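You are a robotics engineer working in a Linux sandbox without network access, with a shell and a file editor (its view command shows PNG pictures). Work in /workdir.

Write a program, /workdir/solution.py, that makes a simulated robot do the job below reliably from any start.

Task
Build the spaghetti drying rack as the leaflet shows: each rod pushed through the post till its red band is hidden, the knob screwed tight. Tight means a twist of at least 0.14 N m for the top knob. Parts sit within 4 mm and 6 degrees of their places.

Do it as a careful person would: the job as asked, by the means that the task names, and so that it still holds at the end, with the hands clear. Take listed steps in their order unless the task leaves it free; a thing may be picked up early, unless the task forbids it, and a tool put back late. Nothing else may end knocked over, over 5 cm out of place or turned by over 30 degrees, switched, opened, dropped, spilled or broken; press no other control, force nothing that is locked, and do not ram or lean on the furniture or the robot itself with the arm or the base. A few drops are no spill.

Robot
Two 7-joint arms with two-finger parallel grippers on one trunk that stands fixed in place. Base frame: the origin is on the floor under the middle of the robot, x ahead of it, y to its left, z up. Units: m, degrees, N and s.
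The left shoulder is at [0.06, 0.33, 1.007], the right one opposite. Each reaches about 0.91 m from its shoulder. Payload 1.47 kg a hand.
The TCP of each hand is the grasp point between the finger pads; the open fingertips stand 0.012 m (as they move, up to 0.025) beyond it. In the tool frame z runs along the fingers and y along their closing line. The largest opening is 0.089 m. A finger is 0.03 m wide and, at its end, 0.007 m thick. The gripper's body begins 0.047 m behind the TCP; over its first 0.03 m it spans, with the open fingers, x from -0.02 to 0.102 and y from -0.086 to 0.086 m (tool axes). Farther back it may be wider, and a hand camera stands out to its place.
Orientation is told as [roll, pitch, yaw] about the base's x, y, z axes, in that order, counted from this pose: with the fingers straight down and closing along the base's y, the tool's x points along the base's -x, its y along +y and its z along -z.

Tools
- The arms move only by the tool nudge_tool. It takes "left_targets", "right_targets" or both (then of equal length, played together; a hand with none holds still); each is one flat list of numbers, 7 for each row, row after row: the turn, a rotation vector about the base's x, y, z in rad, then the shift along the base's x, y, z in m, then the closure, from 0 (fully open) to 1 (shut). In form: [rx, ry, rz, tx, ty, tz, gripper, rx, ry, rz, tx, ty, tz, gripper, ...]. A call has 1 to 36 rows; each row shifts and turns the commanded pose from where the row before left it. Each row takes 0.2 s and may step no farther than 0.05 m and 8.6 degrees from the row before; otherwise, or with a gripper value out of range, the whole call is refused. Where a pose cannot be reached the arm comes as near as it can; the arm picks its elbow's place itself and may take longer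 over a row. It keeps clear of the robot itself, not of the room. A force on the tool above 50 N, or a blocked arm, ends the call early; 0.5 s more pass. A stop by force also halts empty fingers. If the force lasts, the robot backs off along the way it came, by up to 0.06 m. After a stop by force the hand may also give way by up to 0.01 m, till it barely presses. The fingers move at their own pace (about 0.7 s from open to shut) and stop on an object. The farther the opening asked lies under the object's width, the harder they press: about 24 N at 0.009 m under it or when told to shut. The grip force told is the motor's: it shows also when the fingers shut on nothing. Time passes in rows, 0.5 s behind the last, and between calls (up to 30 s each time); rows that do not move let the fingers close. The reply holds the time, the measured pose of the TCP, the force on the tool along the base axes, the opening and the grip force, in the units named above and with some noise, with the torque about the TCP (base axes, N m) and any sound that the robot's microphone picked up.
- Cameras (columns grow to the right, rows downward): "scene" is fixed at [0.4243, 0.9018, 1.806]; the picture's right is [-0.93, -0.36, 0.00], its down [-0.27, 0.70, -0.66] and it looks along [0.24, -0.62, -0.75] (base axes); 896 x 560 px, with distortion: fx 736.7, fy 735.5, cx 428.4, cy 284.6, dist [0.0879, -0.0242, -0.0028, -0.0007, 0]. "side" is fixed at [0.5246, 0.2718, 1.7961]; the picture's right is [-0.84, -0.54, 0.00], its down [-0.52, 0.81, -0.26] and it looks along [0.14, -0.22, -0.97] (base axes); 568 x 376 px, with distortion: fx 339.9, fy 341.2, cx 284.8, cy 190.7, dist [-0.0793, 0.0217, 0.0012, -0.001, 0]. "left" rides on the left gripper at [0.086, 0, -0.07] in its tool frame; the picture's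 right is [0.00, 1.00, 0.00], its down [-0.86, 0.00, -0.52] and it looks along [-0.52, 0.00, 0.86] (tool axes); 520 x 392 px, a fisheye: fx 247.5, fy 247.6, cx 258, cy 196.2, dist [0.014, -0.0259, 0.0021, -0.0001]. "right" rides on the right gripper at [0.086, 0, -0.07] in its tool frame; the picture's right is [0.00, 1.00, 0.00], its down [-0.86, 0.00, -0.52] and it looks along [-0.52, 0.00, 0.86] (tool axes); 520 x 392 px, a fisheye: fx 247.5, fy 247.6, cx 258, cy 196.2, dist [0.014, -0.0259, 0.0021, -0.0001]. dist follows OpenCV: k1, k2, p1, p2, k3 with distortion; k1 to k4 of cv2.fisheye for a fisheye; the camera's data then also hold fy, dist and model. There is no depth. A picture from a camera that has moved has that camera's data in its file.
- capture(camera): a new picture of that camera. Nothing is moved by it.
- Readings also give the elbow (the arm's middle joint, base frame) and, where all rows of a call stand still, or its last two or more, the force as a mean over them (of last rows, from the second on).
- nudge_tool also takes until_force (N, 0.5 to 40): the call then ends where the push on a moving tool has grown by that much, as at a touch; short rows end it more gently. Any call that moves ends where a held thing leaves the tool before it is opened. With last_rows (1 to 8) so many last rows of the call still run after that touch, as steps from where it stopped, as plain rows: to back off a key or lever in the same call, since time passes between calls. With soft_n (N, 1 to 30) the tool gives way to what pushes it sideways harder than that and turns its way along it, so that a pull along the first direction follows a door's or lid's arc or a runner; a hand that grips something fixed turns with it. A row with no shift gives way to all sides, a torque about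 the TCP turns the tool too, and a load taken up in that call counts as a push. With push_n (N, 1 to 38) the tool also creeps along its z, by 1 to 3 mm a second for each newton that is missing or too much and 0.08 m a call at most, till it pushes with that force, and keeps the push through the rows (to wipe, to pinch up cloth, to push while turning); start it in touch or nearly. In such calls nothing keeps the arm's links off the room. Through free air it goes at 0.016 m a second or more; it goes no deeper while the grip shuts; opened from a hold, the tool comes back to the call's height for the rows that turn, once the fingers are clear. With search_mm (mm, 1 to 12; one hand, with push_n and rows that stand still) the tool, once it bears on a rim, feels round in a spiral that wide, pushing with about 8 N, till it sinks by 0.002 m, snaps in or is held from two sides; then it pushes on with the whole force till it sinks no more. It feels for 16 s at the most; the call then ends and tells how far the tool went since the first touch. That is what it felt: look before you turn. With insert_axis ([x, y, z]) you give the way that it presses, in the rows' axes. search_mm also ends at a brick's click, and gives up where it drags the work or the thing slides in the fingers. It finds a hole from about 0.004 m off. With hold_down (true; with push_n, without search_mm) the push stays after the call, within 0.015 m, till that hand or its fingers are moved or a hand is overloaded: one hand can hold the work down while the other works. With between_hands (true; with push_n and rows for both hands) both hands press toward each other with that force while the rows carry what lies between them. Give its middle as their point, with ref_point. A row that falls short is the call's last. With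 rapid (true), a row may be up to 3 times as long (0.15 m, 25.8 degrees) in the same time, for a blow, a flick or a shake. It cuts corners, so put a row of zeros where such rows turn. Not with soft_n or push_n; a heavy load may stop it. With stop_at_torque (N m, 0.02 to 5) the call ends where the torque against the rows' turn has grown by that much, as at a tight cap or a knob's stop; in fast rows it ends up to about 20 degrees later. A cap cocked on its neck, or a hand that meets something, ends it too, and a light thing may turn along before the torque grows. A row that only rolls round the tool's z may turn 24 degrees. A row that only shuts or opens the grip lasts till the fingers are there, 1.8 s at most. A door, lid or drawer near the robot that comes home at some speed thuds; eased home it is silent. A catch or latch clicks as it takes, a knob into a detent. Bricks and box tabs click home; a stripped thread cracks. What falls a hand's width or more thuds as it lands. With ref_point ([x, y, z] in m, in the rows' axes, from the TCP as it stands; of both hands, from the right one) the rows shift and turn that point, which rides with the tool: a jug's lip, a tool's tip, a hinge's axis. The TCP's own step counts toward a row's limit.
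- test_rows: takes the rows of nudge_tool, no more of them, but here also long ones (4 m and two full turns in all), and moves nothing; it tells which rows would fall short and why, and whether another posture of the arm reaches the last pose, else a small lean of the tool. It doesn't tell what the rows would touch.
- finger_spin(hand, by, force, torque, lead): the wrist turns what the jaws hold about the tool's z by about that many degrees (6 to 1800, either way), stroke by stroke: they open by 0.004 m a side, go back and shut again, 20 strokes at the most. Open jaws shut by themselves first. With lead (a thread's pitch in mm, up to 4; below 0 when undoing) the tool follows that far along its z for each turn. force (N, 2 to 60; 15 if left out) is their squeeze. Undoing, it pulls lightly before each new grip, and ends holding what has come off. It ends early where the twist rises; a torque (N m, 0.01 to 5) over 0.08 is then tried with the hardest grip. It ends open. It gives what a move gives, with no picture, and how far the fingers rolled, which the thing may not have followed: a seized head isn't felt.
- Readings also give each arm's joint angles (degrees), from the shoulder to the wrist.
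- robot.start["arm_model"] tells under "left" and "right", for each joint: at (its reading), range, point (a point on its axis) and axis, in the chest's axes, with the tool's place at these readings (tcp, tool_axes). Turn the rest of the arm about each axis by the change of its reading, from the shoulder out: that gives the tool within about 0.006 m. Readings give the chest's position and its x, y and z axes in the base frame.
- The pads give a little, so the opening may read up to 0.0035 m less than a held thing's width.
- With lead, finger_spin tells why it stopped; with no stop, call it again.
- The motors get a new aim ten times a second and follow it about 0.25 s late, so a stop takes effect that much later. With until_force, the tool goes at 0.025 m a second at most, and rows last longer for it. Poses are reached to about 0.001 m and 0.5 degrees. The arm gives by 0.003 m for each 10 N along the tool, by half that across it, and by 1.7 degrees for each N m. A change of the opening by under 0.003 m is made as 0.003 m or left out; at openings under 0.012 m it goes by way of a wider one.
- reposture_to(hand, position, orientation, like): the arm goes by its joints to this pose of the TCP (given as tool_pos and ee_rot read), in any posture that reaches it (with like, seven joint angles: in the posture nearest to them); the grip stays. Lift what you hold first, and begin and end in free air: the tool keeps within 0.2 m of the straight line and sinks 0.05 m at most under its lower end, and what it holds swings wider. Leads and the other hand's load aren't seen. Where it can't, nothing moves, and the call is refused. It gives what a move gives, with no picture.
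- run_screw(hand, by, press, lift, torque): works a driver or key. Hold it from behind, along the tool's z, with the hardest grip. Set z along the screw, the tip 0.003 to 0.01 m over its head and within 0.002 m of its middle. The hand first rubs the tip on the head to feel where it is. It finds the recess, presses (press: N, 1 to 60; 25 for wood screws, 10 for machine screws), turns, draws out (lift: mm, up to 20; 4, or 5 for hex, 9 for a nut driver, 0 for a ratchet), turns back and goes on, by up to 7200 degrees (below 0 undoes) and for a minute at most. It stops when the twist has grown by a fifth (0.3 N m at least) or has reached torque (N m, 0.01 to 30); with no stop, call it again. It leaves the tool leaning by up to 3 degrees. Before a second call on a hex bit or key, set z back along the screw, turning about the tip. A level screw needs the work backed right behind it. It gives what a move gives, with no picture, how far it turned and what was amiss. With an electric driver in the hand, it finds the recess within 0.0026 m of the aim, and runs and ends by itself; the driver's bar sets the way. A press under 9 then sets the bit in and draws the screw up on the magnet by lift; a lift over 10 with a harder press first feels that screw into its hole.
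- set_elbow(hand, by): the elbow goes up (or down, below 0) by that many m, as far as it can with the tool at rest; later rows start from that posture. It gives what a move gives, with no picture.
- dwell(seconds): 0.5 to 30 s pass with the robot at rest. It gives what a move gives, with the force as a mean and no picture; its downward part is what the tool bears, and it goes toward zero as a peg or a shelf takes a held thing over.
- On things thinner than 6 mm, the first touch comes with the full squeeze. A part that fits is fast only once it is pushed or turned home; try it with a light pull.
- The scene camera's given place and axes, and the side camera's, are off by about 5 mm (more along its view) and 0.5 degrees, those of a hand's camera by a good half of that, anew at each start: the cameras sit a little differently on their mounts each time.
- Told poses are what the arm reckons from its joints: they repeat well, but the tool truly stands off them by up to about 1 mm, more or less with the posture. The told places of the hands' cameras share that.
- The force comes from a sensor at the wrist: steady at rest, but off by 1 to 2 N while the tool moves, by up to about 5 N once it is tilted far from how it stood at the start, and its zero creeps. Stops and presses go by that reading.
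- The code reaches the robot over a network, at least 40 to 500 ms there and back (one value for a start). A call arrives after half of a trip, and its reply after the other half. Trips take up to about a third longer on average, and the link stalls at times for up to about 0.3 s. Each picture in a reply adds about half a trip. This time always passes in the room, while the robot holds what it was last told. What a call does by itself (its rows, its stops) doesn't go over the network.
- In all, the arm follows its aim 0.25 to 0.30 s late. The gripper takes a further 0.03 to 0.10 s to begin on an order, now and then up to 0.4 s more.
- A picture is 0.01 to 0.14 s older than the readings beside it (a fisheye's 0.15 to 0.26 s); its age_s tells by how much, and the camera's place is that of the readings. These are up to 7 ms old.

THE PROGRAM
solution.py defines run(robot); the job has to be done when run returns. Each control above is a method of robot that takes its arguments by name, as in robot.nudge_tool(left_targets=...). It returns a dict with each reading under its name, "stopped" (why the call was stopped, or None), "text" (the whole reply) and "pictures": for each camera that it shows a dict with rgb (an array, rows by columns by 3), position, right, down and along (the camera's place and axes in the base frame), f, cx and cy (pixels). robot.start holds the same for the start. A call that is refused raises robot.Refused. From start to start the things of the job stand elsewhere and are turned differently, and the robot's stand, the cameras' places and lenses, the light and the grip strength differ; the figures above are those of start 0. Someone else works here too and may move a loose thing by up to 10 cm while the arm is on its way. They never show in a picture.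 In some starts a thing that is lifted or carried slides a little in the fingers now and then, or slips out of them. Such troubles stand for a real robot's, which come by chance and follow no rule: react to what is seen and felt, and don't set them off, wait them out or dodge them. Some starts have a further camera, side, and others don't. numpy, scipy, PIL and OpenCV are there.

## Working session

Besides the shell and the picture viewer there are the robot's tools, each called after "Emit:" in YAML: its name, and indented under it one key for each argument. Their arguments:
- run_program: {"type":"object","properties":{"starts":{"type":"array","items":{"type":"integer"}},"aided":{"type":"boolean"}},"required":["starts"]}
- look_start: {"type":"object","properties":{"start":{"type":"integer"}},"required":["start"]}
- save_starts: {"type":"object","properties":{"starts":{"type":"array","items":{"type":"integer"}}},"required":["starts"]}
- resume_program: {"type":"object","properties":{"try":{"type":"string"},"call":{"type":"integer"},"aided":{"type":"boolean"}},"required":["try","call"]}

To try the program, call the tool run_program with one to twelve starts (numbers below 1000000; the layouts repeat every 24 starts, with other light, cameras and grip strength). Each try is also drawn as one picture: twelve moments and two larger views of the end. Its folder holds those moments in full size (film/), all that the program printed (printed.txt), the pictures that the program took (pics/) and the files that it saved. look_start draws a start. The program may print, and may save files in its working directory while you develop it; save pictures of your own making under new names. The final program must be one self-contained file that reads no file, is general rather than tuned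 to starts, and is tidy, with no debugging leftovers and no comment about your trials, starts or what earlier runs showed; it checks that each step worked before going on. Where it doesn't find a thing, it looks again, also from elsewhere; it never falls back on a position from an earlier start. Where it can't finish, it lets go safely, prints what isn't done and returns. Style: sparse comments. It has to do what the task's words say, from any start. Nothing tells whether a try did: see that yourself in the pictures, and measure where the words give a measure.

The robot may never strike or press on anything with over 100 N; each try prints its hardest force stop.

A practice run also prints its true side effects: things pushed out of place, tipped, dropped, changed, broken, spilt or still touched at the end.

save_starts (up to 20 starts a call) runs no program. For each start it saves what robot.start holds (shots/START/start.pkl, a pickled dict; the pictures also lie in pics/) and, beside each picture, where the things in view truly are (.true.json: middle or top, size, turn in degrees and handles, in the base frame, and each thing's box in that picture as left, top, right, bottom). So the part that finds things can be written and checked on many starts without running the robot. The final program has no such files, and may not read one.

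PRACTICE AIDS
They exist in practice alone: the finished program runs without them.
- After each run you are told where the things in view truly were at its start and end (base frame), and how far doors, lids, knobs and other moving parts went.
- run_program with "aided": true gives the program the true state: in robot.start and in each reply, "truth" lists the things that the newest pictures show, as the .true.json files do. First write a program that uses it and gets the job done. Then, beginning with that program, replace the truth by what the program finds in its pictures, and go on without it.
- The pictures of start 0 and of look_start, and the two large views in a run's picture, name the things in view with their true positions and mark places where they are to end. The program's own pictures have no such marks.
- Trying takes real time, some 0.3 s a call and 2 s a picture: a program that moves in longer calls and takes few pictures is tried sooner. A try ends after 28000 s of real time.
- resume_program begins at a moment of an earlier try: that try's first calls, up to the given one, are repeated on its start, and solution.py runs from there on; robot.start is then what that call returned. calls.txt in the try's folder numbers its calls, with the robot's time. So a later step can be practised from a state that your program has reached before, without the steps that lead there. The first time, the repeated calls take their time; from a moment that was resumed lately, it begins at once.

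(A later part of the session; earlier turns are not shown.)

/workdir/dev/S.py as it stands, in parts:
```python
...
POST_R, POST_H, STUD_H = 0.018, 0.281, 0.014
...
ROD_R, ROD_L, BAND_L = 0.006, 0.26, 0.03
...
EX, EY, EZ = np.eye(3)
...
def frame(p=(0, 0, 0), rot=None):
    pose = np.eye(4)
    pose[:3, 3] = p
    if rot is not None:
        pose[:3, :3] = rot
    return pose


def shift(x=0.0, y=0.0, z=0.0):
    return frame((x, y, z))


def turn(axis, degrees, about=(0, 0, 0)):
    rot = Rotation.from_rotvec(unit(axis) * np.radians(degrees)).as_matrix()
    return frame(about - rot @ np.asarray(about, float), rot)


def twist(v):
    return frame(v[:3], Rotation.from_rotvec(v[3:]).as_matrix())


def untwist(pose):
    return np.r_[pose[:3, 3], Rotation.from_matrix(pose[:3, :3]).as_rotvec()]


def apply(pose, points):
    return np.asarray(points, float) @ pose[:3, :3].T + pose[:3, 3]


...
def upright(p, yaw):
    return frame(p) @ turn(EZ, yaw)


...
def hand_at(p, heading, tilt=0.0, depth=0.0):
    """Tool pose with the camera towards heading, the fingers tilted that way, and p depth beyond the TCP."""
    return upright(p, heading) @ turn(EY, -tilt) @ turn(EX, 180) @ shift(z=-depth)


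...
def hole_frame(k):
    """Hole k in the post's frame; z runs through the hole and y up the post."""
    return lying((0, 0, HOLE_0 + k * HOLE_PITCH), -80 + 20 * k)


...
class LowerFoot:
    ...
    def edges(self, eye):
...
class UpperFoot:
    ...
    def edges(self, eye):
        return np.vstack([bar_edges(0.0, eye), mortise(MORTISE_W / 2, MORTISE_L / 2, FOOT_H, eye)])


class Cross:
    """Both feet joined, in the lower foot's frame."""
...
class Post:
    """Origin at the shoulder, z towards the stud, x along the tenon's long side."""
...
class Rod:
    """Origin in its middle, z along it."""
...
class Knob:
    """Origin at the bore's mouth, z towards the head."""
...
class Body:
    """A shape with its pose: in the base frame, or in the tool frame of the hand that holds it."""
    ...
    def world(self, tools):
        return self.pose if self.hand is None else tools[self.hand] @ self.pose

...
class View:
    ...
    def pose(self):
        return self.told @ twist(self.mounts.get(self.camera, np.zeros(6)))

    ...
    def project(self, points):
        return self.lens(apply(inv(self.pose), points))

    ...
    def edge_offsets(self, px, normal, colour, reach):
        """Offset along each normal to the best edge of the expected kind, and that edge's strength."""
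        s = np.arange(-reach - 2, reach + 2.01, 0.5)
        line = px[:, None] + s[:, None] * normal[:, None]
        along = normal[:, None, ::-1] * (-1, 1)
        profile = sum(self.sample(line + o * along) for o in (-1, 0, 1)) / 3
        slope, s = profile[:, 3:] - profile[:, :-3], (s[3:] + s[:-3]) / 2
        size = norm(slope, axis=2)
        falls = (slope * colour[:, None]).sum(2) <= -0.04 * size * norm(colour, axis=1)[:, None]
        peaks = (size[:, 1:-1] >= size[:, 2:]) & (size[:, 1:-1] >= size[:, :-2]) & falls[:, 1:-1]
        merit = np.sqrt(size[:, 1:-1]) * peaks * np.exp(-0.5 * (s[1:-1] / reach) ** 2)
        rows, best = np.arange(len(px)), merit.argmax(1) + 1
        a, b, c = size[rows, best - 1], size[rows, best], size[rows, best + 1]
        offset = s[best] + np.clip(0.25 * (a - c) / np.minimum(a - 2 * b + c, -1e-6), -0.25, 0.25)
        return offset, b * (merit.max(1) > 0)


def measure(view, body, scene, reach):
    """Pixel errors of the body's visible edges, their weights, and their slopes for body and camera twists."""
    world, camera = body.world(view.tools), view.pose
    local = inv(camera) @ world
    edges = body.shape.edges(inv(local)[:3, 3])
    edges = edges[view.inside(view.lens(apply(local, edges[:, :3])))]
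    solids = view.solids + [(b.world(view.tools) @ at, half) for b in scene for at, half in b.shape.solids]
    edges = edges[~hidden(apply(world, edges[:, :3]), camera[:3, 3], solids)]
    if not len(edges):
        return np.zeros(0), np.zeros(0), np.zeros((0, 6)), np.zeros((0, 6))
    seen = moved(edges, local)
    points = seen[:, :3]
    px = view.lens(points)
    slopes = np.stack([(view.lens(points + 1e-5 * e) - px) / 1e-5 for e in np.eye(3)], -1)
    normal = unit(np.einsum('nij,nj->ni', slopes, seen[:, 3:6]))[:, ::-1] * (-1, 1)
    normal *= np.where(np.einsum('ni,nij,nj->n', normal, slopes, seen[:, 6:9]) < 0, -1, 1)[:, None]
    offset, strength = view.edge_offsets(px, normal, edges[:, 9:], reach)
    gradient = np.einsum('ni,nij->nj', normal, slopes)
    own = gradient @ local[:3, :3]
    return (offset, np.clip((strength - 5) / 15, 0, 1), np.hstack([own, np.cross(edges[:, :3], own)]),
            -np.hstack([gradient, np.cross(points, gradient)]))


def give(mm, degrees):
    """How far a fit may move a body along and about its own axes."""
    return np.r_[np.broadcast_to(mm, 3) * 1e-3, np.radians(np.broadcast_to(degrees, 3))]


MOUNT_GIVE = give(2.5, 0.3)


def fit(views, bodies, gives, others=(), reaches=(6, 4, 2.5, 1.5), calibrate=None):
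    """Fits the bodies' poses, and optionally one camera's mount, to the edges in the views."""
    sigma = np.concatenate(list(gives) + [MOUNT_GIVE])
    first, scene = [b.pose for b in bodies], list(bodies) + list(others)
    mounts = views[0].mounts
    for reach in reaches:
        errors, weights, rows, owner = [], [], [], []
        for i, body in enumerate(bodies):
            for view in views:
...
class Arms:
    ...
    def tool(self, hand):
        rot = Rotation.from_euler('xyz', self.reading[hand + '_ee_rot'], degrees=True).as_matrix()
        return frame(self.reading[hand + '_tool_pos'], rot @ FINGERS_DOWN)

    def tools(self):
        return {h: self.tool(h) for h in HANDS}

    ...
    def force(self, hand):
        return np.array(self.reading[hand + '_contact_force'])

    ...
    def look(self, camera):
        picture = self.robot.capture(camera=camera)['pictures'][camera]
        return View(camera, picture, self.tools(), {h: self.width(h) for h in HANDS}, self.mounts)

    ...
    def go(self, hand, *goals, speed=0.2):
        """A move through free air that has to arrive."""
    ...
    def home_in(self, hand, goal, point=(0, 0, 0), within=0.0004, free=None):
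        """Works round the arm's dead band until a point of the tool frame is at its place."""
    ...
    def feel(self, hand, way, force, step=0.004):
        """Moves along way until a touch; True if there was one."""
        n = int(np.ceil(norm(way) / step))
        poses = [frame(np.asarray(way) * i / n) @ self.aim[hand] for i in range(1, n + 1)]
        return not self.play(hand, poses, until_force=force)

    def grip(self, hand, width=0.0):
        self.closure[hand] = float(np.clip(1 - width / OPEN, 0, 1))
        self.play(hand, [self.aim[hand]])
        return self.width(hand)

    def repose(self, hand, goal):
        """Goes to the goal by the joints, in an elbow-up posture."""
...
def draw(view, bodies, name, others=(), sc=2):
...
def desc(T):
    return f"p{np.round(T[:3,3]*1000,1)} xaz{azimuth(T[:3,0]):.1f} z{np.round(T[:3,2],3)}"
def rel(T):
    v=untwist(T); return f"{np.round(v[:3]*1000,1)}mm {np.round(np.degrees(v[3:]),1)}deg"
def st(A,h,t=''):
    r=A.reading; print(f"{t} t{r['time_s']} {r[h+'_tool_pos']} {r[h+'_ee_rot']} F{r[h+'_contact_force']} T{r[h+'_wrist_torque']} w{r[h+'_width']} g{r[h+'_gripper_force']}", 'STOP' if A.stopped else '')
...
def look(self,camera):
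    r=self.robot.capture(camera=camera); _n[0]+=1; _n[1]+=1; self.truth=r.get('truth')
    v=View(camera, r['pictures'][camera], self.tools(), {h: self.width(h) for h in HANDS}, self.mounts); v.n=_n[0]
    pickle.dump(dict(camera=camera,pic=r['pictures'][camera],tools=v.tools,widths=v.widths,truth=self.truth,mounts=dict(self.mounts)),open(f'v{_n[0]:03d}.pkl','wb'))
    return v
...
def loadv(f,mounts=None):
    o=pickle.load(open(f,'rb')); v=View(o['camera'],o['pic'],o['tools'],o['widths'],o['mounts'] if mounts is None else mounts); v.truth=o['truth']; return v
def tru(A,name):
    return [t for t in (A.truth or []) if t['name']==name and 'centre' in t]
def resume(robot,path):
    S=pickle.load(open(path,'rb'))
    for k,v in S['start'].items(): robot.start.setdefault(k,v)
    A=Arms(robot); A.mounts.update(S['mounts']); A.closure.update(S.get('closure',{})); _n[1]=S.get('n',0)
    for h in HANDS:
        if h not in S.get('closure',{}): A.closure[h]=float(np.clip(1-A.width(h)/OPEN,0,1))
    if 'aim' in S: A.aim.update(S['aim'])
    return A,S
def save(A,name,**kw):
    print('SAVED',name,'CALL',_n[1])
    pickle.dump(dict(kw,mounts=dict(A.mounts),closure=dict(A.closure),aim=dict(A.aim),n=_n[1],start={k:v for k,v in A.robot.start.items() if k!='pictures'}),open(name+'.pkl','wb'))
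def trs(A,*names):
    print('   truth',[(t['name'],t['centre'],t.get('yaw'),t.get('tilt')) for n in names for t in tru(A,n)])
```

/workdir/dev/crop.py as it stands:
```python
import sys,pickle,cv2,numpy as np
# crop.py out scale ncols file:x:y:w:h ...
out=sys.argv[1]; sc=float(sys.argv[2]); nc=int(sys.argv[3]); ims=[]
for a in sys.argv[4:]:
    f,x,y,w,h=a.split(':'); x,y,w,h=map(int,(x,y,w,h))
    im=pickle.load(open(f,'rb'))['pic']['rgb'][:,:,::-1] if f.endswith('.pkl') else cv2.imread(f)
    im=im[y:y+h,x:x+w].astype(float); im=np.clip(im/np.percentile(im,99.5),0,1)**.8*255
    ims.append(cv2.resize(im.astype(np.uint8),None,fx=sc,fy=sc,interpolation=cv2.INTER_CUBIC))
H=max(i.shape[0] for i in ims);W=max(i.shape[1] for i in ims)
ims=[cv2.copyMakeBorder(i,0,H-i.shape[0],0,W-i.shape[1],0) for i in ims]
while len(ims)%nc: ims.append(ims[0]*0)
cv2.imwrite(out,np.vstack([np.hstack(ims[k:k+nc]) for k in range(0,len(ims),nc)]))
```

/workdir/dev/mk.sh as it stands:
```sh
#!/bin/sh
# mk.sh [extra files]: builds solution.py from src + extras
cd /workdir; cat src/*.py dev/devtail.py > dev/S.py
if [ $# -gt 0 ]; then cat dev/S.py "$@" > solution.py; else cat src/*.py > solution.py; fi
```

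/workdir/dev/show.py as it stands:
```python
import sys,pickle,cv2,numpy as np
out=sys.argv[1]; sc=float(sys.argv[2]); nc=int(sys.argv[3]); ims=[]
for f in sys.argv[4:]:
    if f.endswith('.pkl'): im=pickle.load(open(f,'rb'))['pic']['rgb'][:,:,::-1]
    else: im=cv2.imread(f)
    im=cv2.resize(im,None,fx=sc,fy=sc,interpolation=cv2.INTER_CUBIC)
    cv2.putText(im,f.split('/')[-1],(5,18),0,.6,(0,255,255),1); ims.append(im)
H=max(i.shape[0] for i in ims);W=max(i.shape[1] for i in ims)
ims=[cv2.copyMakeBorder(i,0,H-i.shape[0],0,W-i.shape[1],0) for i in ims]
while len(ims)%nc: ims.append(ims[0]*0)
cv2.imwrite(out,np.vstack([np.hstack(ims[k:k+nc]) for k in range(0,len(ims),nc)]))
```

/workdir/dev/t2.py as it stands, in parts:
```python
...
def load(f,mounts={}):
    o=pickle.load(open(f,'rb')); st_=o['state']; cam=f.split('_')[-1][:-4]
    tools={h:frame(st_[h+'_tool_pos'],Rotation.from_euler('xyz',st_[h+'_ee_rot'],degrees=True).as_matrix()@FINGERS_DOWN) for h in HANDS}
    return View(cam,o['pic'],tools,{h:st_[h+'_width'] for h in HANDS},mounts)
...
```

Emit:
resume_program:
  try: "011_start46"
  call: 101
  aided: true

```text
start 46: the program ran to its end; ended at 204 s after 20 calls; force stops 0; side effects: drier post is still touched; drier rod is still touched; picture: runs/012_start46/film.png
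truly, at the start (base frame, m): lower foot middle [0.715, 0.098, 0.754], turned -90.0 degrees; upper foot middle [0.732, 0.325, 0.762], turned 0.0 degrees; rack post middle [0.701, 0.421, 0.766], turned -90.0 degrees; drying rod middle [0.707, -0.115, 0.766], turned -18.0 degrees; drying rod middle [0.698, -0.143, 0.766], turned -18.0 degrees; drying rod middle [0.689, -0.17, 0.766], turned -18.0 degrees; drying rod middle [0.68, -0.198, 0.766], turned -18.0 degrees; drying rod middle [0.671, -0.227, 0.766], turned -18.0 degrees; drying rod middle [0.662, -0.253, 0.766], turned -18.0 degrees; drying rod middle [0.653, -0.28, 0.766], turned -18.0 degrees; drying rod middle [0.644, -0.309, 0.766], turned -18.0 degrees; drying rod middle [0.635, -0.336, 0.766], turned -18.0 degrees; top knob middle [0.555, 0.357, 0.766], turned 123.0 degrees
truly, at the end (base frame, m): lower foot middle [0.611, 0.085, 0.754], turned 172.0 degrees; upper foot middle [0.611, 0.085, 0.754], turned -98.0 degrees; rack post middle [0.61, 0.085, 0.904], turned 170.0 degrees; drying rod middle [0.712, -0.117, 0.806], turned -19.0 degrees; drying rod middle [0.699, -0.143, 0.766], turned -18.0 degrees; drying rod middle [0.694, -0.171, 0.766], turned -18.0 degrees; drying rod middle [0.688, -0.201, 0.766], turned -18.0 degrees; drying rod middle [0.671, -0.226, 0.766], turned -18.0 degrees; drying rod middle [0.663, -0.253, 0.766], turned -18.0 degrees; drying rod middle [0.654, -0.28, 0.766], turned -18.0 degrees; drying rod middle [0.644, -0.309, 0.766], turned -18.0 degrees; drying rod middle [0.636, -0.335, 0.766], turned -18.0 degrees; top knob middle [0.555, 0.357, 0.766], turned 123.0 degrees; rod board middle [0.672, -0.226, 0.753], turned -108.0 degrees; orange t-shirt middle [0.995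, -0.291, 0.768], its own corners (two of the hem, then the upper outer ends) [[0.932, -0.273, 0.742], [0.961, -0.36, 0.742], [0.991, -0.387, 0.741], [0.951, -0.209, 0.741]], the middle of its top edge [1.095, -0.312, 0.742], 21% lying open; rack leaflet middle [1.024, 0.12, 0.873], turned -97.0 degrees
over t168.0 [0.528, 0.1101, 1.1294] [0.1, 19.9, 180.0] F[-0.4, -0.1, -0.1] T[0.01, -0.06, 0.02] w0.0701 g0.0 
[29.3, -6.3, -0.2, 103.2, -10.4, 65.7, 31.9]
need -87.6
over t175.8 [0.6075, 0.0799, 1.0929] [0.1, 0.2, -2.8] F[-0.3, 0.0, 0.1] T[0.0, -0.05, 0.01] w0.0701 g0.0 
[54.6, 66.9, -116.4, 50.2, 87.1, 124.5, 175.3]
p[612.6  75.  769.2] xaz77.8 z[-0.009  0.025  1.   ] 0.44920494537570177 p[608.1  82.1 739.9] xaz76.6 z[ 0. -0.  1.] 0.8702338154621837
grip t181.0 [0.6104, 0.0819, 1.0561] [0.1, 0.1, -2.3] F[-0.3, 0.1, 0.4] T[-0.03, -0.05, 0.0] w0.036 g27.8 
turned t188.0 [0.6102, 0.0822, 1.0561] [0.1, 0.0, -89.8] F[-0.2, 0.2, 0.3] T[-0.04, 0.01, 0.15] w0.036 g27.7 
[4.6 2.  0.4]mm [-0.  -0.8  0. ]deg 0.514225212317704 p[608.3  80.3 769.5] xaz-9.6 z[0.011 0.015 1.   ] p[611.3  85.6 739.7] xaz-8.0 z[-0.  0.  1.] 0.9452687639607981
   truth [('lower foot', [0.611, 0.085, 0.754], 172.0, 0), ('upper foot', [0.611, 0.085, 0.754], -98.0, 0), ('rack post', [0.61, 0.085, 0.904], 170.0, 0)]
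p[ 712.  -115.6  765.9] xaz72.0 z[ 0.951 -0.308 -0.   ] 0.9458552422723361 [0.712, -0.117, 0.766]
p[ 711.7 -115.3  765.9] xaz72.0 z[ 0.951 -0.309 -0.   ] 0.9293766271769558
True
at t200.8 [0.6384, -0.0907, 0.7844] [0.1, 56.0, 162.2] F[-0.4, 0.7, -0.1] T[-0.06, -0.04, -0.07] w0.0276 g0.0 STOP
grip t202.1 [0.6376, -0.092, 0.7845] [0.0, 56.0, 162.2] F[-0.5, 0.8, -0.1] T[-0.07, -0.02, -0.1] w0.0115 g27.7 
lift t203.7 [0.6373, -0.0921, 0.8245] [0.1, 56.0, 161.7] F[-0.4, 0.6, -0.3] T[-0.05, -0.03, -0.06] w0.0115 g28.1 
in hand [0.4 0.1 0.4]mm [0.3 0.2 0. ]deg 0.835956315597147
SAVED s4 CALL 121
```

```bash
cd /workdir && python3 dev/show.py dev/v/a.png 0.45 3 runs/012_start46/d{1,2,3,4,5}.png runs/012_start46/film/$(ls runs/012_start46/film | tail -1)
```

```text
(no output)
```

View /workdir/dev/v/a.png

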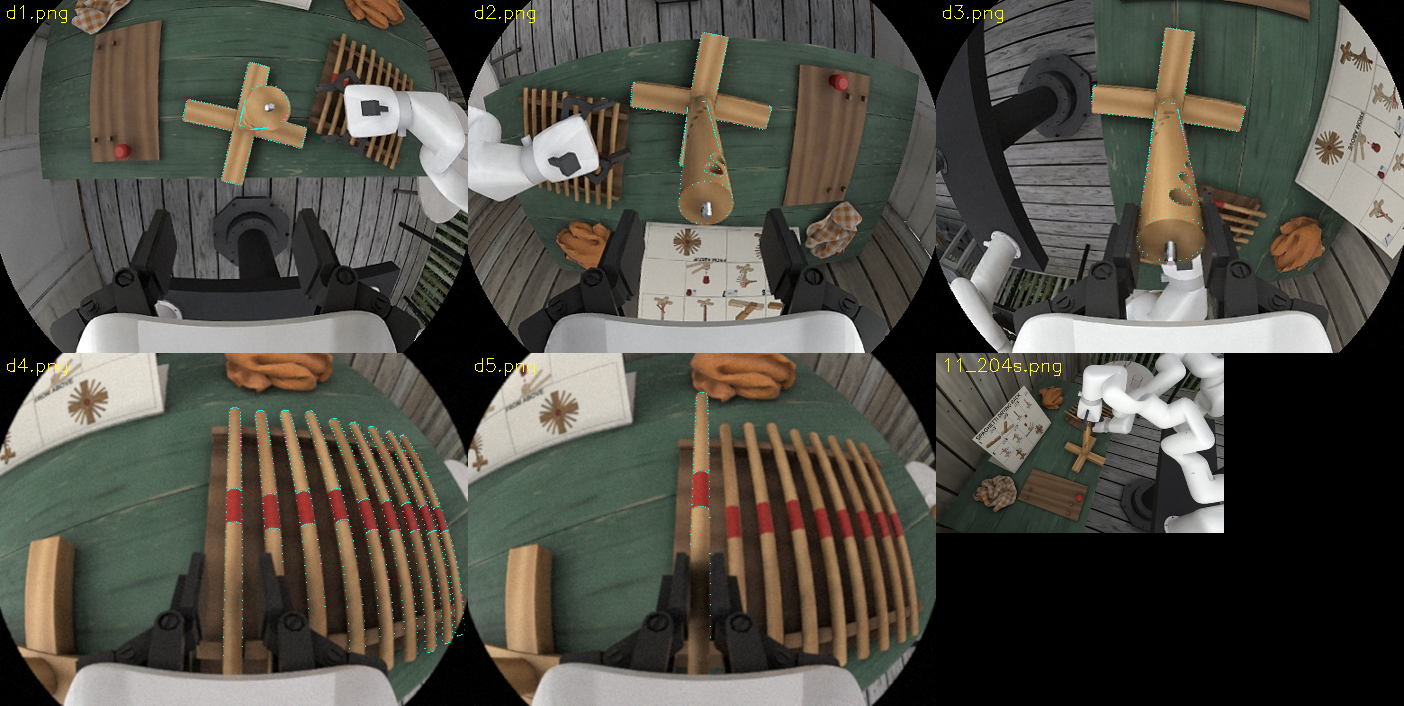

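```bash
cd /workdir && cat > dev/t5.py <<'EOF'
import sys; sys.path.insert(0,'/workdir/dev')
from S import *
R='/workdir/runs/012_start46/'
vs=[loadv(R+f'v00{i}.pkl') for i in (1,2,3)]
print(vs[0].mounts)
ims=[]
for v in vs:
    t=[t for t in v.truth if t['name']=='rack post'][0]; print(t, desc(v.told), desc(v.tools['left']))
    P=Body(Post(seated=True),upright((*t['centre'][:2],.768),t['yaw']))
    im=draw(v,[P],None,sc=3); c=(v.project(apply(P.pose,(0,0,.25)))*3).astype(int)
    ims.append(cv2.getRectSubPix(im,(420,520),tuple(c.astype(float))))
cv2.imwrite('dev/v/a.png',np.hstack(ims))
print(pickle.load(open(R+'v001.pkl','rb'))['pic'].keys(), pickle.load(open(R+'v001.pkl','rb'))['pic'].get('age_s'))
EOF
python3 dev/t5.py; sed -n 100,108p runs/012_start46/calls.txt
```

```text
{'left': array([-0.001 , -0.0013, -0.0054, -0.0027,  0.0015,  0.0064]), 'right': array([ 0.0003,  0.0016, -0.0014,  0.0022, -0.0007, -0.0095])}
{'name': 'rack post', 'centre': [0.607, 0.082, 0.903], 'size': [0.036, 0.036, 0.323], 'yaw': -103.0, 'tilt': 0, 'foot_top_z': [0.742, 1.065]} p[ 585.6  109.5 1224.8] xaz-90.0 z[-0.194 -0.001 -0.981] p[ 528.   110.1 1129.4] xaz-0.0 z[ 0.34  -0.002 -0.94 ]
{'name': 'rack post', 'centre': [0.607, 0.082, 0.903], 'size': [0.036, 0.036, 0.323], 'yaw': -103.0, 'tilt': 0, 'foot_top_z': [0.742, 1.065]} p[ 522.2   83.4 1162.9] xaz87.2 z[ 0.514 -0.023 -0.857] p[ 607.5   79.9 1092.9] xaz177.2 z[-0.003  0.002 -1.   ]
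{'name': 'rack post', 'centre': [0.61, 0.085, 0.904], 'size': [0.036, 0.036, 0.323], 'yaw': 170.0, 'tilt': 0, 'foot_top_z': [0.742, 1.065]} p[ 610.5  168.  1126.5] xaz0.2 z[ 0.002 -0.516 -0.856] p[ 610.2   82.2 1056.1] xaz90.2 z[ 0.002  0.    -1.   ]
dict_keys(['position', 'right', 'down', 'along', 'f', 'cx', 'cy', 'fy', 'dist', 'model', 'age_s', 'rgb']) 0.182
100 162.3 s capture
101 163.7 s nudge_tool
102 168.0 s reposture_to
103 168.1 s capture
104 175.8 s nudge_tool
105 175.9 s capture
106 177.2 s nudge_tool
107 179.2 s nudge_tool
108 181.0 s nudge_tool
```

View /workdir/dev/v/a.png

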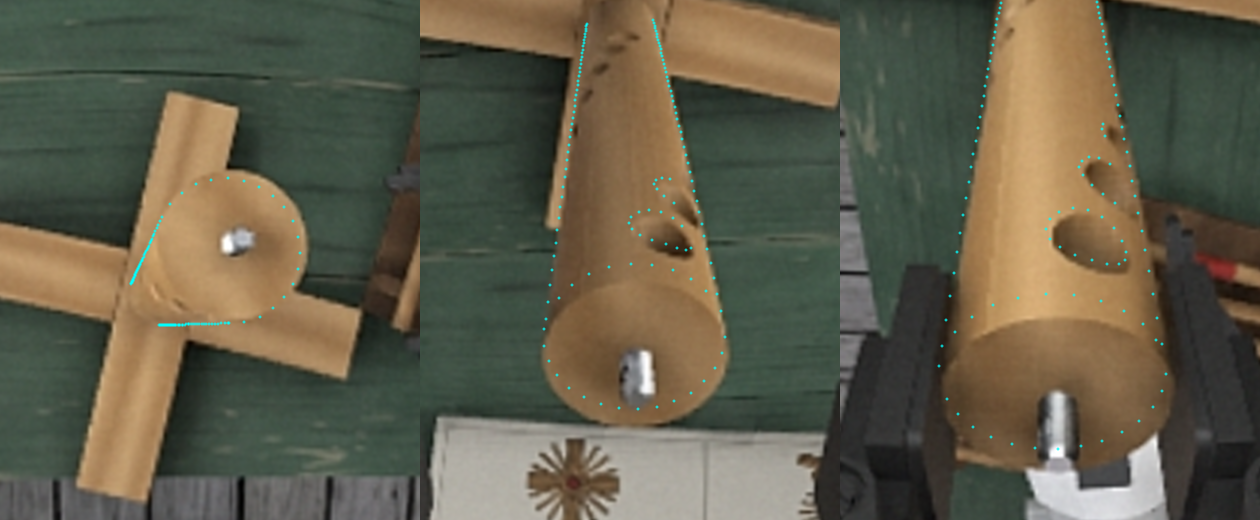

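```bash
cd /workdir && python3 - <<'EOF'
s=open('src/c_fit.py').read()
s=s.replace("""        s = np.arange(-reach - 2, reach + 2.01, 0.5)
""","""        span = np.ceil(reach.max()) + 2
        s = np.arange(-span, span + 0.01, 0.5)
""")
s=s.replace("""        merit = np.sqrt(size[:, 1:-1]) * peaks * np.exp(-0.5 * (s[1:-1] / reach) ** 2)
""","""        far = abs(s[1:-1]) / reach[:, None]
        merit = np.sqrt(size[:, 1:-1]) * peaks * np.exp(-0.5 * far ** 2) * (far < 1.4)
""")
s=s.replace("""def measure(view, body, scene, reach):
    \"\"\"Pixel errors of the body's visible edges, their weights, and their slopes for body and camera twists.\"\"\"""","""def measure(view, body, scene, reach):
    \"\"\"For the body's visible edges: pixel errors, search ranges, weights, and slopes for body and camera twists.\"\"\"""")
s=s.replace("return np.zeros(0), np.zeros(0), np.zeros((0, 6)), np.zeros((0, 6))","return np.zeros(0), np.zeros(0), np.zeros(0), np.zeros((0, 6)), np.zeros((0, 6))")
s=s.replace("""    offset, strength = view.edge_offsets(px, normal, edges[:, 9:], reach)
    gradient = np.einsum('ni,nij->nj', normal, slopes)
""","""    gradient = np.einsum('ni,nij->nj', normal, slopes)
    ranges = np.clip(np.hypot(reach * 1e-3 * norm(gradient, axis=1), 1.3), 0, 24)
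    offset, strength = view.edge_offsets(px, normal, edges[:, 9:], ranges)
""")
s=s.replace("return (offset, np.clip((strength - 5) / 15, 0, 1),","return (offset, ranges, np.clip((strength - 5) / 15, 0, 1),")
i=s.index("def fit(")
s=s[:i]+'''def fit(views, bodies, gives, others=(), reach=4.0, calibrate=None):
    """Fits the bodies' poses, and optionally one camera's mount, to edges up to reach mm away."""
    sigma = np.concatenate(list(gives) + [MOUNT_GIVE])
    first, scene = [b.pose for b in bodies], list(bodies) + list(others)
    mounts = views[0].mounts
    for reach in (reach, 0.7 * reach, 0.45 * reach, min(0.25 * reach, 1.5), 0.6):
        found = []
        for i, body in enumerate(bodies):
            for view in views:
                error, ranges, weight, own, camera = measure(view, body, scene, reach)
                row = np.zeros((len(error), len(sigma)))
                row[:, 6 * i:6 * i + 6] = own
                row[:, -6:] = camera * (view.camera == calibrate)
                found.append((error, ranges, weight, np.full(len(error), i), row))
        error, ranges, weight, owner, slopes = map(np.concatenate, zip(*found))
        state = np.concatenate([untwist(inv(a) @ b.pose) for a, b in zip(first, bodies)]
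                               + [mounts.get(calibrate, np.zeros(6))])
        change = np.zeros(len(sigma))
        for scale in (1.0, 0.7, 0.5, 0.35, 0.35):
            w = weight / (1 + ((error - slopes @ change) / (scale * ranges)) ** 2) ** 2
            information = slopes.T @ (w[:, None] * slopes) + np.diag(sigma ** -2.0)
            change = np.linalg.solve(information, slopes.T @ (w * error) - state / sigma ** 2)
        for i, body in enumerate(bodies):
            body.pose = body.pose @ twist(change[6 * i:6 * i + 6])
        if calibrate:
            mounts[calibrate] = mounts.get(calibrate, np.zeros(6)) + change[-6:]
    good = np.sqrt(weight) * np.exp(-0.5 * ((error - slopes @ change) / (0.6 * ranges)) ** 2)
    spread = np.sqrt(np.diag(inv(information)))
    for i, body in enumerate(bodies):
        body.seen = int((owner == i).sum())
        body.score = float(good[owner == i].sum() / max(body.seen, 20))
        body.spread = spread[6 * i:6 * i + 6]
'''
s=s.replace("MOUNT_GIVE = give(2.5, 0.3)","MOUNT_GIVE = give(3, 0.35)")
open('src/c_fit.py','w').write(s)
EOF
cat > dev/t5.py <<'EOF'
import sys; sys.path.insert(0,'/workdir/dev')
from S import *
R='/workdir/runs/012_start46/'
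vs=[loadv(R+f'v00{i}.pkl') for i in (1,2,3)]
for reach in (3,5,8):
  for sel in ([0,1],[0],[1],[2]):
    P=Body(Post(seated=True),upright((.6082,.080,.768),77.6 if sel!=[2] else -10)); X=Body(Cross(),P.pose@shift(z=-.028))
    fit([vs[i] for i in sel],[P,X],[give((3,3,1),(1,1,4)),give((3,3,1),(.1,.1,2))],reach=reach); print(reach,sel,desc(P.pose),apply(P.pose,(0,0,.281))*1000,round(P.score,2),desc(X.pose),round(X.score,2))
EOF
sh dev/mk.sh; python3 dev/t5.py
```

```text
3 [0, 1] p[603.9  81.9 770.6] xaz75.8 z[0.018 0.001 1.   ] [ 608.7993   82.1622 1051.5309] 0.44 p[608.2  82.1 740. ] xaz76.6 z[ 0. -0.  1.] 0.9
3 [0] p[612.3  79.3 768. ] xaz77.6 z[-0.011  0.004  1.   ] [ 609.1776   80.486  1049.0125] 0.63 p[608.3  81.5 739.8] xaz76.7 z[-0. -0.  1.] 0.97
3 [1] p[608.3  83.1 768.6] xaz77.3 z[ 0.007 -0.002  1.   ] [ 610.3076   82.5135 1049.5668] 0.45 p[607.5  82.8 739.8] xaz76.7 z[-0. -0.  1.] 0.96
3 [2] p[611.7  84.6 769.7] xaz-12.7 z[-0.003 -0.008  1.   ] [ 610.7924   82.4564 1050.7394] 0.57 p[611.3  85.5 739.8] xaz-8.0 z[-0.  0.  1.] 0.95
5 [0, 1] p[611.9  75.1 769. ] xaz78.0 z[-0.006  0.025  1.   ] [ 610.3116   82.1784 1049.9316] 0.43 p[608.2  82.1 739.9] xaz76.6 z[ 0. -0.  1.] 0.86
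5 [0] p[612.2  79.1 768. ] xaz77.6 z[-0.01   0.005  1.   ] [ 609.34     80.6814 1048.9442] 0.64 p[608.3  81.5 739.8] xaz76.7 z[-0. -0.  1.] 0.97
5 [1] p[608.3  83.2 768.6] xaz77.2 z[ 0.007 -0.002  1.   ] [ 610.3236   82.4654 1049.6132] 0.46 p[607.5  82.8 739.8] xaz76.7 z[-0. -0.  1.] 0.96
5 [2] p[611.6  84.7 769.7] xaz-11.8 z[-0.003 -0.008  1.   ] [ 610.74     82.4588 1050.6629] 0.57 p[611.3  85.5 739.8] xaz-8.0 z[-0.  0.  1.] 0.95
8 [0, 1] p[603.3  81.5 770.3] xaz74.9 z[0.02  0.002 1.   ] [ 608.7536   82.1189 1051.1979] 0.38 p[608.2  82.1 739.9] xaz76.6 z[ 0. -0.  1.] 0.89
8 [0] p[612.4  79.1 767.9] xaz77.6 z[-0.011  0.005  1.   ] [ 609.4478   80.6012 1048.8696] 0.62 p[608.3  81.5 739.8] xaz76.7 z[-0. -0.  1.] 0.96
8 [1] p[608.1  83.2 768.6] xaz77.0 z[ 0.008 -0.003  1.   ] [ 610.2579   82.3877 1049.6315] 0.45 p[607.5  82.8 739.8] xaz76.7 z[-0. -0.  1.] 0.96
8 [2] p[611.6  84.5 768.9] xaz-10.7 z[-0.003 -0.002  1.   ] [ 610.6744   83.9799 1049.8574] 0.61 p[611.3  85.5 739.8] xaz-8.0 z[-0.  0.  1.] 0.95
```

```bash
cd /workdir && cat > dev/x5.py <<'EOF'

def run(robot):
    A,S=resume(robot,'/workdir/runs/012_start46/s4.pkl'); L,Rr='left','right'
    X=Body(Cross(),S['X']); P=Body(Post(seated=True),inv(A.tool(L))@frame((.6113,.0855,.768))@turn(EX,.6)@turn(EZ,-10),L); R=Body(Rod(),S['R'],Rr)
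    def hole(k):
        h=P.world(A.tools())@hole_frame(k)
        return h if h[1,2]>0 else h@turn(EY,180)
    def goal(gap): return hole(0)@shift(z=-POST_R-gap-ROD_L/2)@inv(R.pose)
    def rep(t):
        e=inv(hole(0))@R.world(A.tools()); st(A,Rr,t); print('     tip',apply(e,(0,0,ROD_L/2))*1000,rel(e),'L',A.force(L))
    g=goal(.03); print(desc(g))
    up=shift(z=.06)@A.aim[Rr]; A.go(Rr,up)
    A.go(Rr,frame((g[0,3],g[1,3]-.02,up[2,3]),g[:3,:3]),g); print(A.reading['right_joint angles'])
    v=A.look(Rr); fit([v],[P,X,R],[give((2,2,2),(1,1,4)),give((3,3,1),(.1,.1,2)),give((1,1,2),(1,1,.01))]); print(desc(P.world(A.tools())),P.score,desc(X.pose),X.score,R.score,rel(inv(S['R'])@R.pose)); draw(v,[P,X,R],'d1.png')
    A.go(Rr,goal(.006),speed=.05)
    v=A.look(Rr); vl=A.look(L); fit([v,vl],[P,X,R],[give((1,1,1),(1,1,2)),give((3,3,1),(.1,.1,2)),give((1,1,2),(1,1,.01))],reach=2); print(desc(P.world(A.tools())),P.score,desc(X.pose),X.score,R.score,rel(inv(S['R'])@R.pose)); draw(v,[P,X,R],'d2.png'); draw(vl,[P,X,R],'d3.png')
    ax=hole(0)[:3,2]
    A.go(Rr,goal(.004),speed=.05); A.home_in(Rr,goal(.004),apply(R.pose,(0,0,ROD_L/2)),free=ax); rep('aimed')
    save(A,'s5',X=X.pose,P=P.pose,R=R.pose)
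    for d in (.008,.008,.012,.02,.03,.03,.03):
        t=A.feel(Rr,ax*d,4,.002); rep(f'feel {t}')
        if t: break
    v=A.look(Rr); draw(v,[P,X,R],'d4.png'); trs(A,'rack post'); print([t for t in tru(A,'drying rod') if t['centre'][2]>.8])
    save(A,'s6',X=X.pose,P=P.pose,R=R.pose)
EOF
sh dev/mk.sh dev/x5.py
```

```text
(no output)
```

Emit:
resume_program:
  try: "012_start46"
  call: 121
  aided: true

```text
start 46: the program ran to its end; ended at 224 s after 14 calls; force stops 0; side effects: drier post is still touched; drier rod is still touched; picture: runs/013_start46/film.png
truly, at the start (base frame, m): lower foot middle [0.715, 0.098, 0.754], turned -90.0 degrees; upper foot middle [0.732, 0.325, 0.762], turned 0.0 degrees; rack post middle [0.701, 0.421, 0.766], turned -90.0 degrees; drying rod middle [0.707, -0.115, 0.766], turned -18.0 degrees; drying rod middle [0.698, -0.143, 0.766], turned -18.0 degrees; drying rod middle [0.689, -0.17, 0.766], turned -18.0 degrees; drying rod middle [0.68, -0.198, 0.766], turned -18.0 degrees; drying rod middle [0.671, -0.227, 0.766], turned -18.0 degrees; drying rod middle [0.662, -0.253, 0.766], turned -18.0 degrees; drying rod middle [0.653, -0.28, 0.766], turned -18.0 degrees; drying rod middle [0.644, -0.309, 0.766], turned -18.0 degrees; drying rod middle [0.635, -0.336, 0.766], turned -18.0 degrees; top knob middle [0.555, 0.357, 0.766], turned 123.0 degrees
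truly, at the end (base frame, m): lower foot middle [0.606, 0.106, 0.754], turned 170.0 degrees; upper foot middle [0.607, 0.105, 0.754], turned -99.0 degrees; rack post middle [0.608, 0.103, 0.904], turned 169.0 degrees; drying rod middle [0.606, -0.045, 0.865], turned 89.0 degrees; drying rod middle [0.699, -0.142, 0.766], turned -18.0 degrees; drying rod middle [0.694, -0.171, 0.766], turned -18.0 degrees; drying rod middle [0.688, -0.201, 0.766], turned -18.0 degrees; drying rod middle [0.671, -0.226, 0.766], turned -18.0 degrees; drying rod middle [0.663, -0.252, 0.766], turned -18.0 degrees; drying rod middle [0.654, -0.28, 0.766], turned -18.0 degrees; drying rod middle [0.644, -0.308, 0.766], turned -18.0 degrees; drying rod middle [0.636, -0.335, 0.766], turned -18.0 degrees; top knob middle [0.555, 0.357, 0.766], turned 123.0 degrees; rod board middle [0.672, -0.225, 0.753], turned -108.0 degrees; post board middle [0.7, 0.369, 0.751], turned -90.0 degrees; orange t-shirt middle [0.995, -0.291, 0.768], its own corners (two of the hem, then the upper outer ends) [[0.932, -0.273, 0.742], [0.961, -0.36, 0.742], [0.991, -0.387, 0.741], [0.951, -0.209, 0.741]], the middle of its top edge [1.095, -0.312, 0.742], 21% lying open
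p[ 612.1 -171.8  881. ] xaz90.0 z[-0.     0.838 -0.546]
[-22.2, 70.5, 42.2, 51.7, -161.5, -69.4, 79.2]
p[609.3  85.9 769.1] xaz-10.4 z[-0.009 -0.006  1.   ] 0.27057317105599443 p[613.9  86.1 739.8] xaz-10.3 z[-0.  0.  1.] 0.24601254717672194 0.7603312296003736 [-1.3 -0.4 -1. ]mm [-0. -0. -0.]deg
p[609.4  86.1 769.2] xaz-10.5 z[-0.014 -0.001  1.   ] 0.2728061429242629 p[613.6  89.  739.8] xaz-10.1 z[-0.  0.  1.] 0.1563858423726796 0.7924105291869504 [-1.6 -0.4 -0.8]mm [-0.2  0.1  0. ]deg
aimed t218.6 [0.6045, -0.144, 0.8852] [1.0, 56.2, -89.9] F[-0.3, -0.1, 0.2] T[-0.01, -0.04, -0.06] w0.0115 g27.9 
     tip [ -0.0434   0.1341 -22.6372] [   0.3   -0.  -152.6]mm [-0.1 -0.2  0.2]deg L [-0.5 -0.1  0.4]
SAVED s5 CALL 131
feel False t220.3 [0.6046, -0.1361, 0.8857] [1.0, 56.2, -89.9] F[-0.2, -0.2, 0.1] T[0.0, -0.03, -0.06] w0.0115 g28.4 
     tip [ -0.083    0.6249 -14.7361] [   0.3    0.5 -144.7]mm [-0.1 -0.2  0.2]deg L [-0.6 -0.1  0.4]
feel False t221.9 [0.6042, -0.1279, 0.8851] [0.9, 56.2, -89.9] F[-0.4, -0.1, 0.0] T[0.0, -0.03, -0.06] w0.0115 g27.9 
     tip [ 0.7129  0.0237 -6.6385] [   0.9   -0.1 -136.6]mm [-0.1 -0.1  0.3]deg L [-0.6  0.1  0.5]
feel True t223.7 [0.6049, -0.1228, 0.8854] [1.0, 56.2, -89.9] F[-0.1, -0.2, 0.0] T[0.02, -0.02, -0.04] w0.0115 g27.7 STOP
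     tip [-0.3645  0.3068 -1.7355] [  -0.2    0.2 -131.7]mm [-0.1 -0.1  0.2]deg L [-0.6  0.2  0.8]
   truth [('rack post', [0.608, 0.103, 0.904], 169.0, 1)]
[{'name': 'drying rod', 'centre': [0.606, -0.045, 0.865], 'size': [0.26, 0.012, 0.012], 'yaw': 89.0, 'tilt': 12, 'foot_top_z': [0.855, 0.876]}]
SAVED s6 CALL 135
```

```bash
cd /workdir && python3 dev/show.py dev/v/a.png 0.45 3 runs/013_start46/d{1,2,3,4}.png $(ls runs/013_start46/film/* | tail -4 | head -2); ls runs/013_start46/film/
```

```text
00_162s.png
01_176s.png
02_176s.png
03_188s.png
04_188s.png
05_198s.png
06_198s.png
07_210s.png
08_210s.png
09_222s.png
10_222s.png
11_224s.png
```

View /workdir/dev/v/a.png

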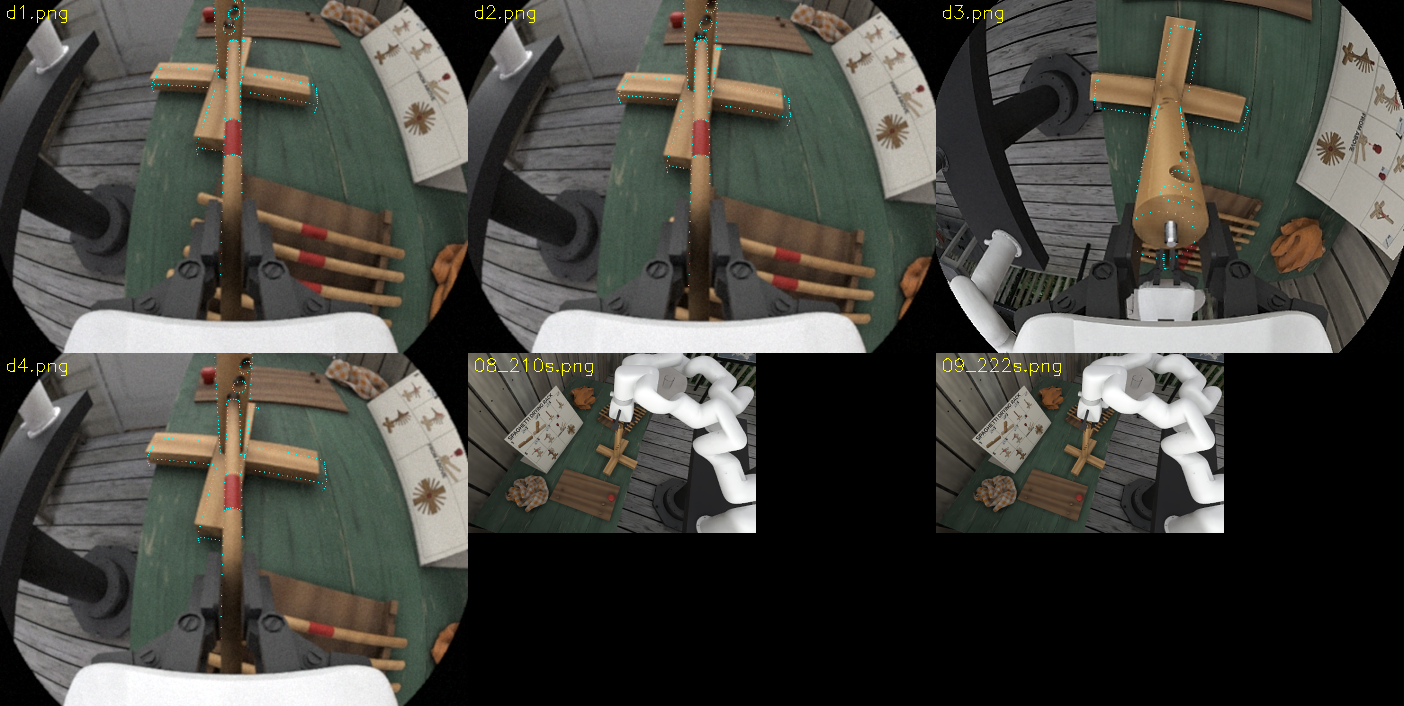

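```bash
cd /workdir && cat > dev/tv.py <<'EOF'
import sys,glob,pickle
run=sys.argv[1]; names=sys.argv[2:]
for f in sorted(glob.glob(f'/workdir/runs/{run}*/v*.pkl')):
    o=pickle.load(open(f,'rb'))
    print(f.split('/')[-1],o['camera'],[(t['name'],t['centre'],t.get('yaw'),t.get('tilt')) for t in o['truth'] or [] if 'centre' in t and (t['name'] in names or ('rods' in names and t['name']=='drying rod' and t['centre'][2]>.775))], o['tools']['left'][:3,3].round(4))
EOF
python3 dev/tv.py 012 'rack post' 'lower foot'; python3 dev/tv.py 013 'rack post' 'lower foot' rods;  sed -n 118,126p runs/013_start46/calls.txt
```

```text
v001.pkl left [('lower foot', [0.607, 0.083, 0.754], -103.0, 0), ('rack post', [0.607, 0.082, 0.903], -103.0, 0)] [0.528  0.1101 1.1294]
v002.pkl left [('lower foot', [0.607, 0.083, 0.754], -103.0, 0), ('rack post', [0.607, 0.082, 0.903], -103.0, 0)] [0.6075 0.0799 1.0929]
v003.pkl left [('lower foot', [0.611, 0.085, 0.754], 172.0, 0), ('rack post', [0.61, 0.085, 0.904], 170.0, 0)] [0.6102 0.0822 1.0561]
v004.pkl right [('lower foot', [0.611, 0.085, 0.754], 172.0, 0), ('rack post', [0.61, 0.085, 0.904], 170.0, 0)] [0.6102 0.0822 1.0561]
v005.pkl right [('lower foot', [0.611, 0.085, 0.754], 172.0, 0), ('rack post', [0.61, 0.085, 0.904], 170.0, 0)] [0.6102 0.0823 1.0561]
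v006.pkl right [('lower foot', [0.611, 0.085, 0.754], 172.0, 0), ('rack post', [0.61, 0.085, 0.904], 170.0, 0)] [0.6102 0.0822 1.0561]
v001.pkl right [('lower foot', [0.606, 0.104, 0.754], 171.0, 0), ('rack post', [0.608, 0.102, 0.904], 170.0, 1), ('drying rod', [0.613, -0.095, 0.864], 90.0, 11)] [0.6095 0.0822 1.0564]
v002.pkl right [('lower foot', [0.606, 0.104, 0.754], 171.0, 0), ('rack post', [0.608, 0.102, 0.904], 170.0, 1), ('drying rod', [0.607, -0.069, 0.867], 89.0, 12)] [0.6095 0.0823 1.0564]
v003.pkl left [('lower foot', [0.606, 0.104, 0.754], 171.0, 0), ('rack post', [0.608, 0.102, 0.904], 170.0, 1), ('drying rod', [0.607, -0.069, 0.867], 89.0, 12)] [0.6095 0.0823 1.0564]
v004.pkl right [('lower foot', [0.606, 0.106, 0.754], 170.0, 0), ('rack post', [0.608, 0.103, 0.904], 169.0, 1), ('drying rod', [0.606, -0.045, 0.865], 89.0, 12)] [0.6094 0.0825 1.0564]
118 200.6 s nudge_tool
119 201.6 s nudge_tool
120 203.3 s nudge_tool
121 203.4 s capture
122 205.1 s nudge_tool
123 210.4 s nudge_tool
124 210.5 s capture
125 212.7 s nudge_tool
126 212.8 s capture
```

```bash
cd /workdir && python3 -c "
import pickle
for r in ('012_start46/v006','013_start46/v001','013_start46/v004'): print(pickle.load(open(f'runs/{r}.pkl','rb'))['widths'])"; python3 dev/crop.py dev/v/a.png 2 4 $(for f in 02_176s 03_188s 05_198s 07_210s; do echo runs/013_start46/film/$f.png:280:70:170:220; done); python3 -c "
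import cv2; print(cv2.imread('/workdir/runs/013_start46/film/02_176s.png').shape)"
```

```text
{'left': 0.036, 'right': 0.0115}
{'left': 0.0352, 'right': 0.0115}
{'left': 0.0352, 'right': 0.0115}
(400, 640, 3)
```

View /workdir/dev/v/a.png

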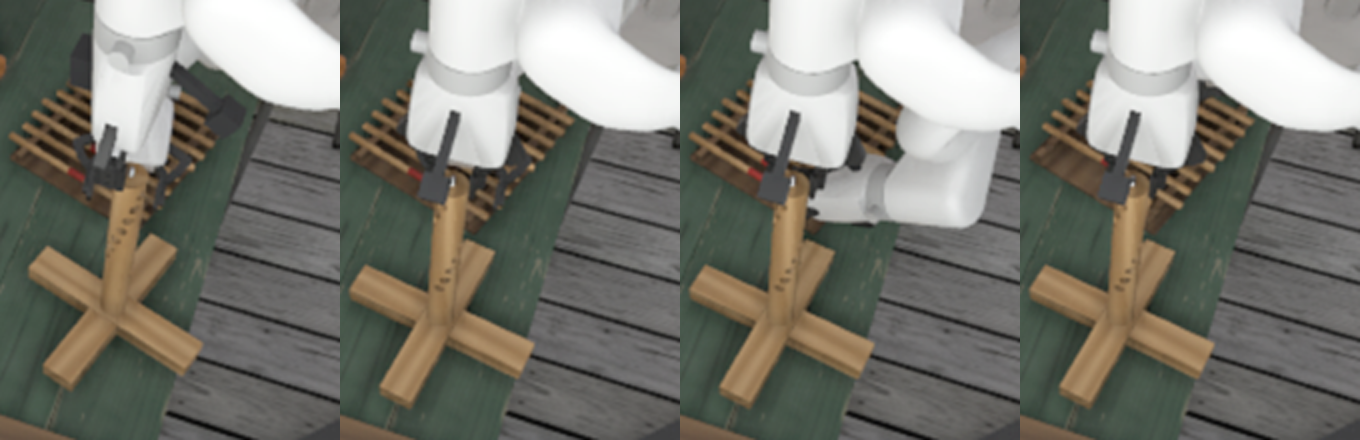

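```bash
cd /workdir && cat > dev/x5.py <<'EOF'

def run(robot):
    A,S=resume(robot,'/workdir/runs/012_start46/s4.pkl'); L,Rr='left','right'
    R=Body(Rod(),S['R'],Rr)
    A.grip(L,.06); v=A.look(L); t=tru(A,'rack post')[0]; print(t)
    A.go(L,hand_at((*t['centre'][:2],1.055),90),speed=.05); A.grip(L); v=A.look(L); t=tru(A,'rack post')[0]; print(t); st(A,L)
    P=Body(Post(seated=True),inv(A.tool(L))@upright((*t['centre'][:2],.768),t['yaw']),L); X=Body(Cross(),P.world(A.tools())@shift(z=-.028))
    def hole(k):
        h=P.world(A.tools())@hole_frame(k)
        return h if h[1,2]>0 else h@turn(EY,180)
    def goal(gap): return hole(0)@shift(z=-POST_R-gap-ROD_L/2)@inv(R.pose)
    def rep(t):
        e=inv(hole(0))@R.world(A.tools()); st(A,Rr,t); print('     tip',apply(e,(0,0,ROD_L/2))*1000,rel(e),'L',A.force(L))
    g=goal(.03); print(desc(g))
    up=shift(z=.06)@A.aim[Rr]; A.go(Rr,up)
    A.go(Rr,frame((g[0,3],g[1,3]-.02,up[2,3]),g[:3,:3]),g); print(A.reading['right_joint angles'])
    v=A.look(Rr); fit([v],[P,X,R],[give((2,2,2),(1,1,4)),give((3,3,1),(.1,.1,2)),give((1,1,2),(1,1,.01))]); print(desc(P.world(A.tools())),P.score,desc(X.pose),X.score,R.score,rel(inv(S['R'])@R.pose)); draw(v,[P,X,R],'d1.png')
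    A.go(Rr,goal(.006),speed=.05)
    v=A.look(Rr); vl=A.look(L); fit([v,vl],[P,X,R],[give((1,1,1),(1,1,2)),give((3,3,1),(.1,.1,2)),give((1,1,2),(1,1,.01))],reach=2); print(desc(P.world(A.tools())),P.score,desc(X.pose),X.score,R.score,rel(inv(S['R'])@R.pose)); draw(v,[P,X,R],'d2.png'); draw(vl,[P,X,R],'d3.png')
    ax=hole(0)[:3,2]
    A.go(Rr,goal(.004),speed=.05); A.home_in(Rr,goal(.004),apply(R.pose,(0,0,ROD_L/2)),free=ax); rep('aimed')
    for d in (.008,.008,.012,.02,.03,.03,.03,.014):
        t=A.feel(Rr,ax*d,6,.002); rep(f'feel {t}')
        if t: break
    v=A.look(Rr); draw(v,[P,X,R],'d4.png'); trs(A,'rack post'); print([t for t in tru(A,'drying rod') if t['centre'][2]>.8])
    A.grip(Rr,.03); A.go(Rr,shift(0,-.03,.04)@A.aim[Rr],speed=.08)
    v=A.look(Rr); draw(v,[P,X],'d5.png'); trs(A,'rack post'); print([t for t in tru(A,'drying rod') if t['centre'][2]>.8])
    A.go(Rr,shift(0,-.1,.04)@A.aim[Rr])
    # knob
    top=apply(P.world(A.tools()),(0,0,POST_H)); A.grip(L,.06); A.go(L,shift(z=.04)@A.aim[L],speed=.08)
    v=A.look(L); kn=tru(A,'top knob') or [dict(centre=[.555,.357,.766])]; K=Body(Knob(),frame((*kn[0]['centre'][:2],.748)))
    A.go(L,hand_at((.55,.33,1.09),30)); A.repose(L,hand_at(K.at+(0,0,.12),0)); v=A.look(L); A.go(L,hand_at(K.at+(0,0,.075),0)); v2=A.look(L)
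    fit([v,v2],[K],[give((4,4,1),.1)]); print(desc(K.pose),K.score); draw(v2,[K],'d6.png')
    g=hand_at(K.at+(0,0,.04),0); A.go(L,g,speed=.06); A.grip(L); st(A,L,'grip'); K.pose=inv(A.tool(L))@K.pose; K.hand=L
    A.go(L,shift(z=.05)@g,speed=.1); v=A.look(L); old=K.pose; fit([v],[K],[give(2,(3,3,.1))]); print(rel(inv(old)@K.pose),K.score); draw(v,[K],'d7.png')
    A.go(L,hand_at((.55,.33,1.12),0)); A.go(L,hand_at(top+(0,0,.065),0)); st(A,L,'over'); print(A.reading['left_joint angles'])
    v=A.look(L); draw(v,[K],'d8.png'); trs(A,'rack post','top knob')
    save(A,'s6',K=K.pose)
EOF
sh dev/mk.sh dev/x5.py
```

```text
(no output)
```

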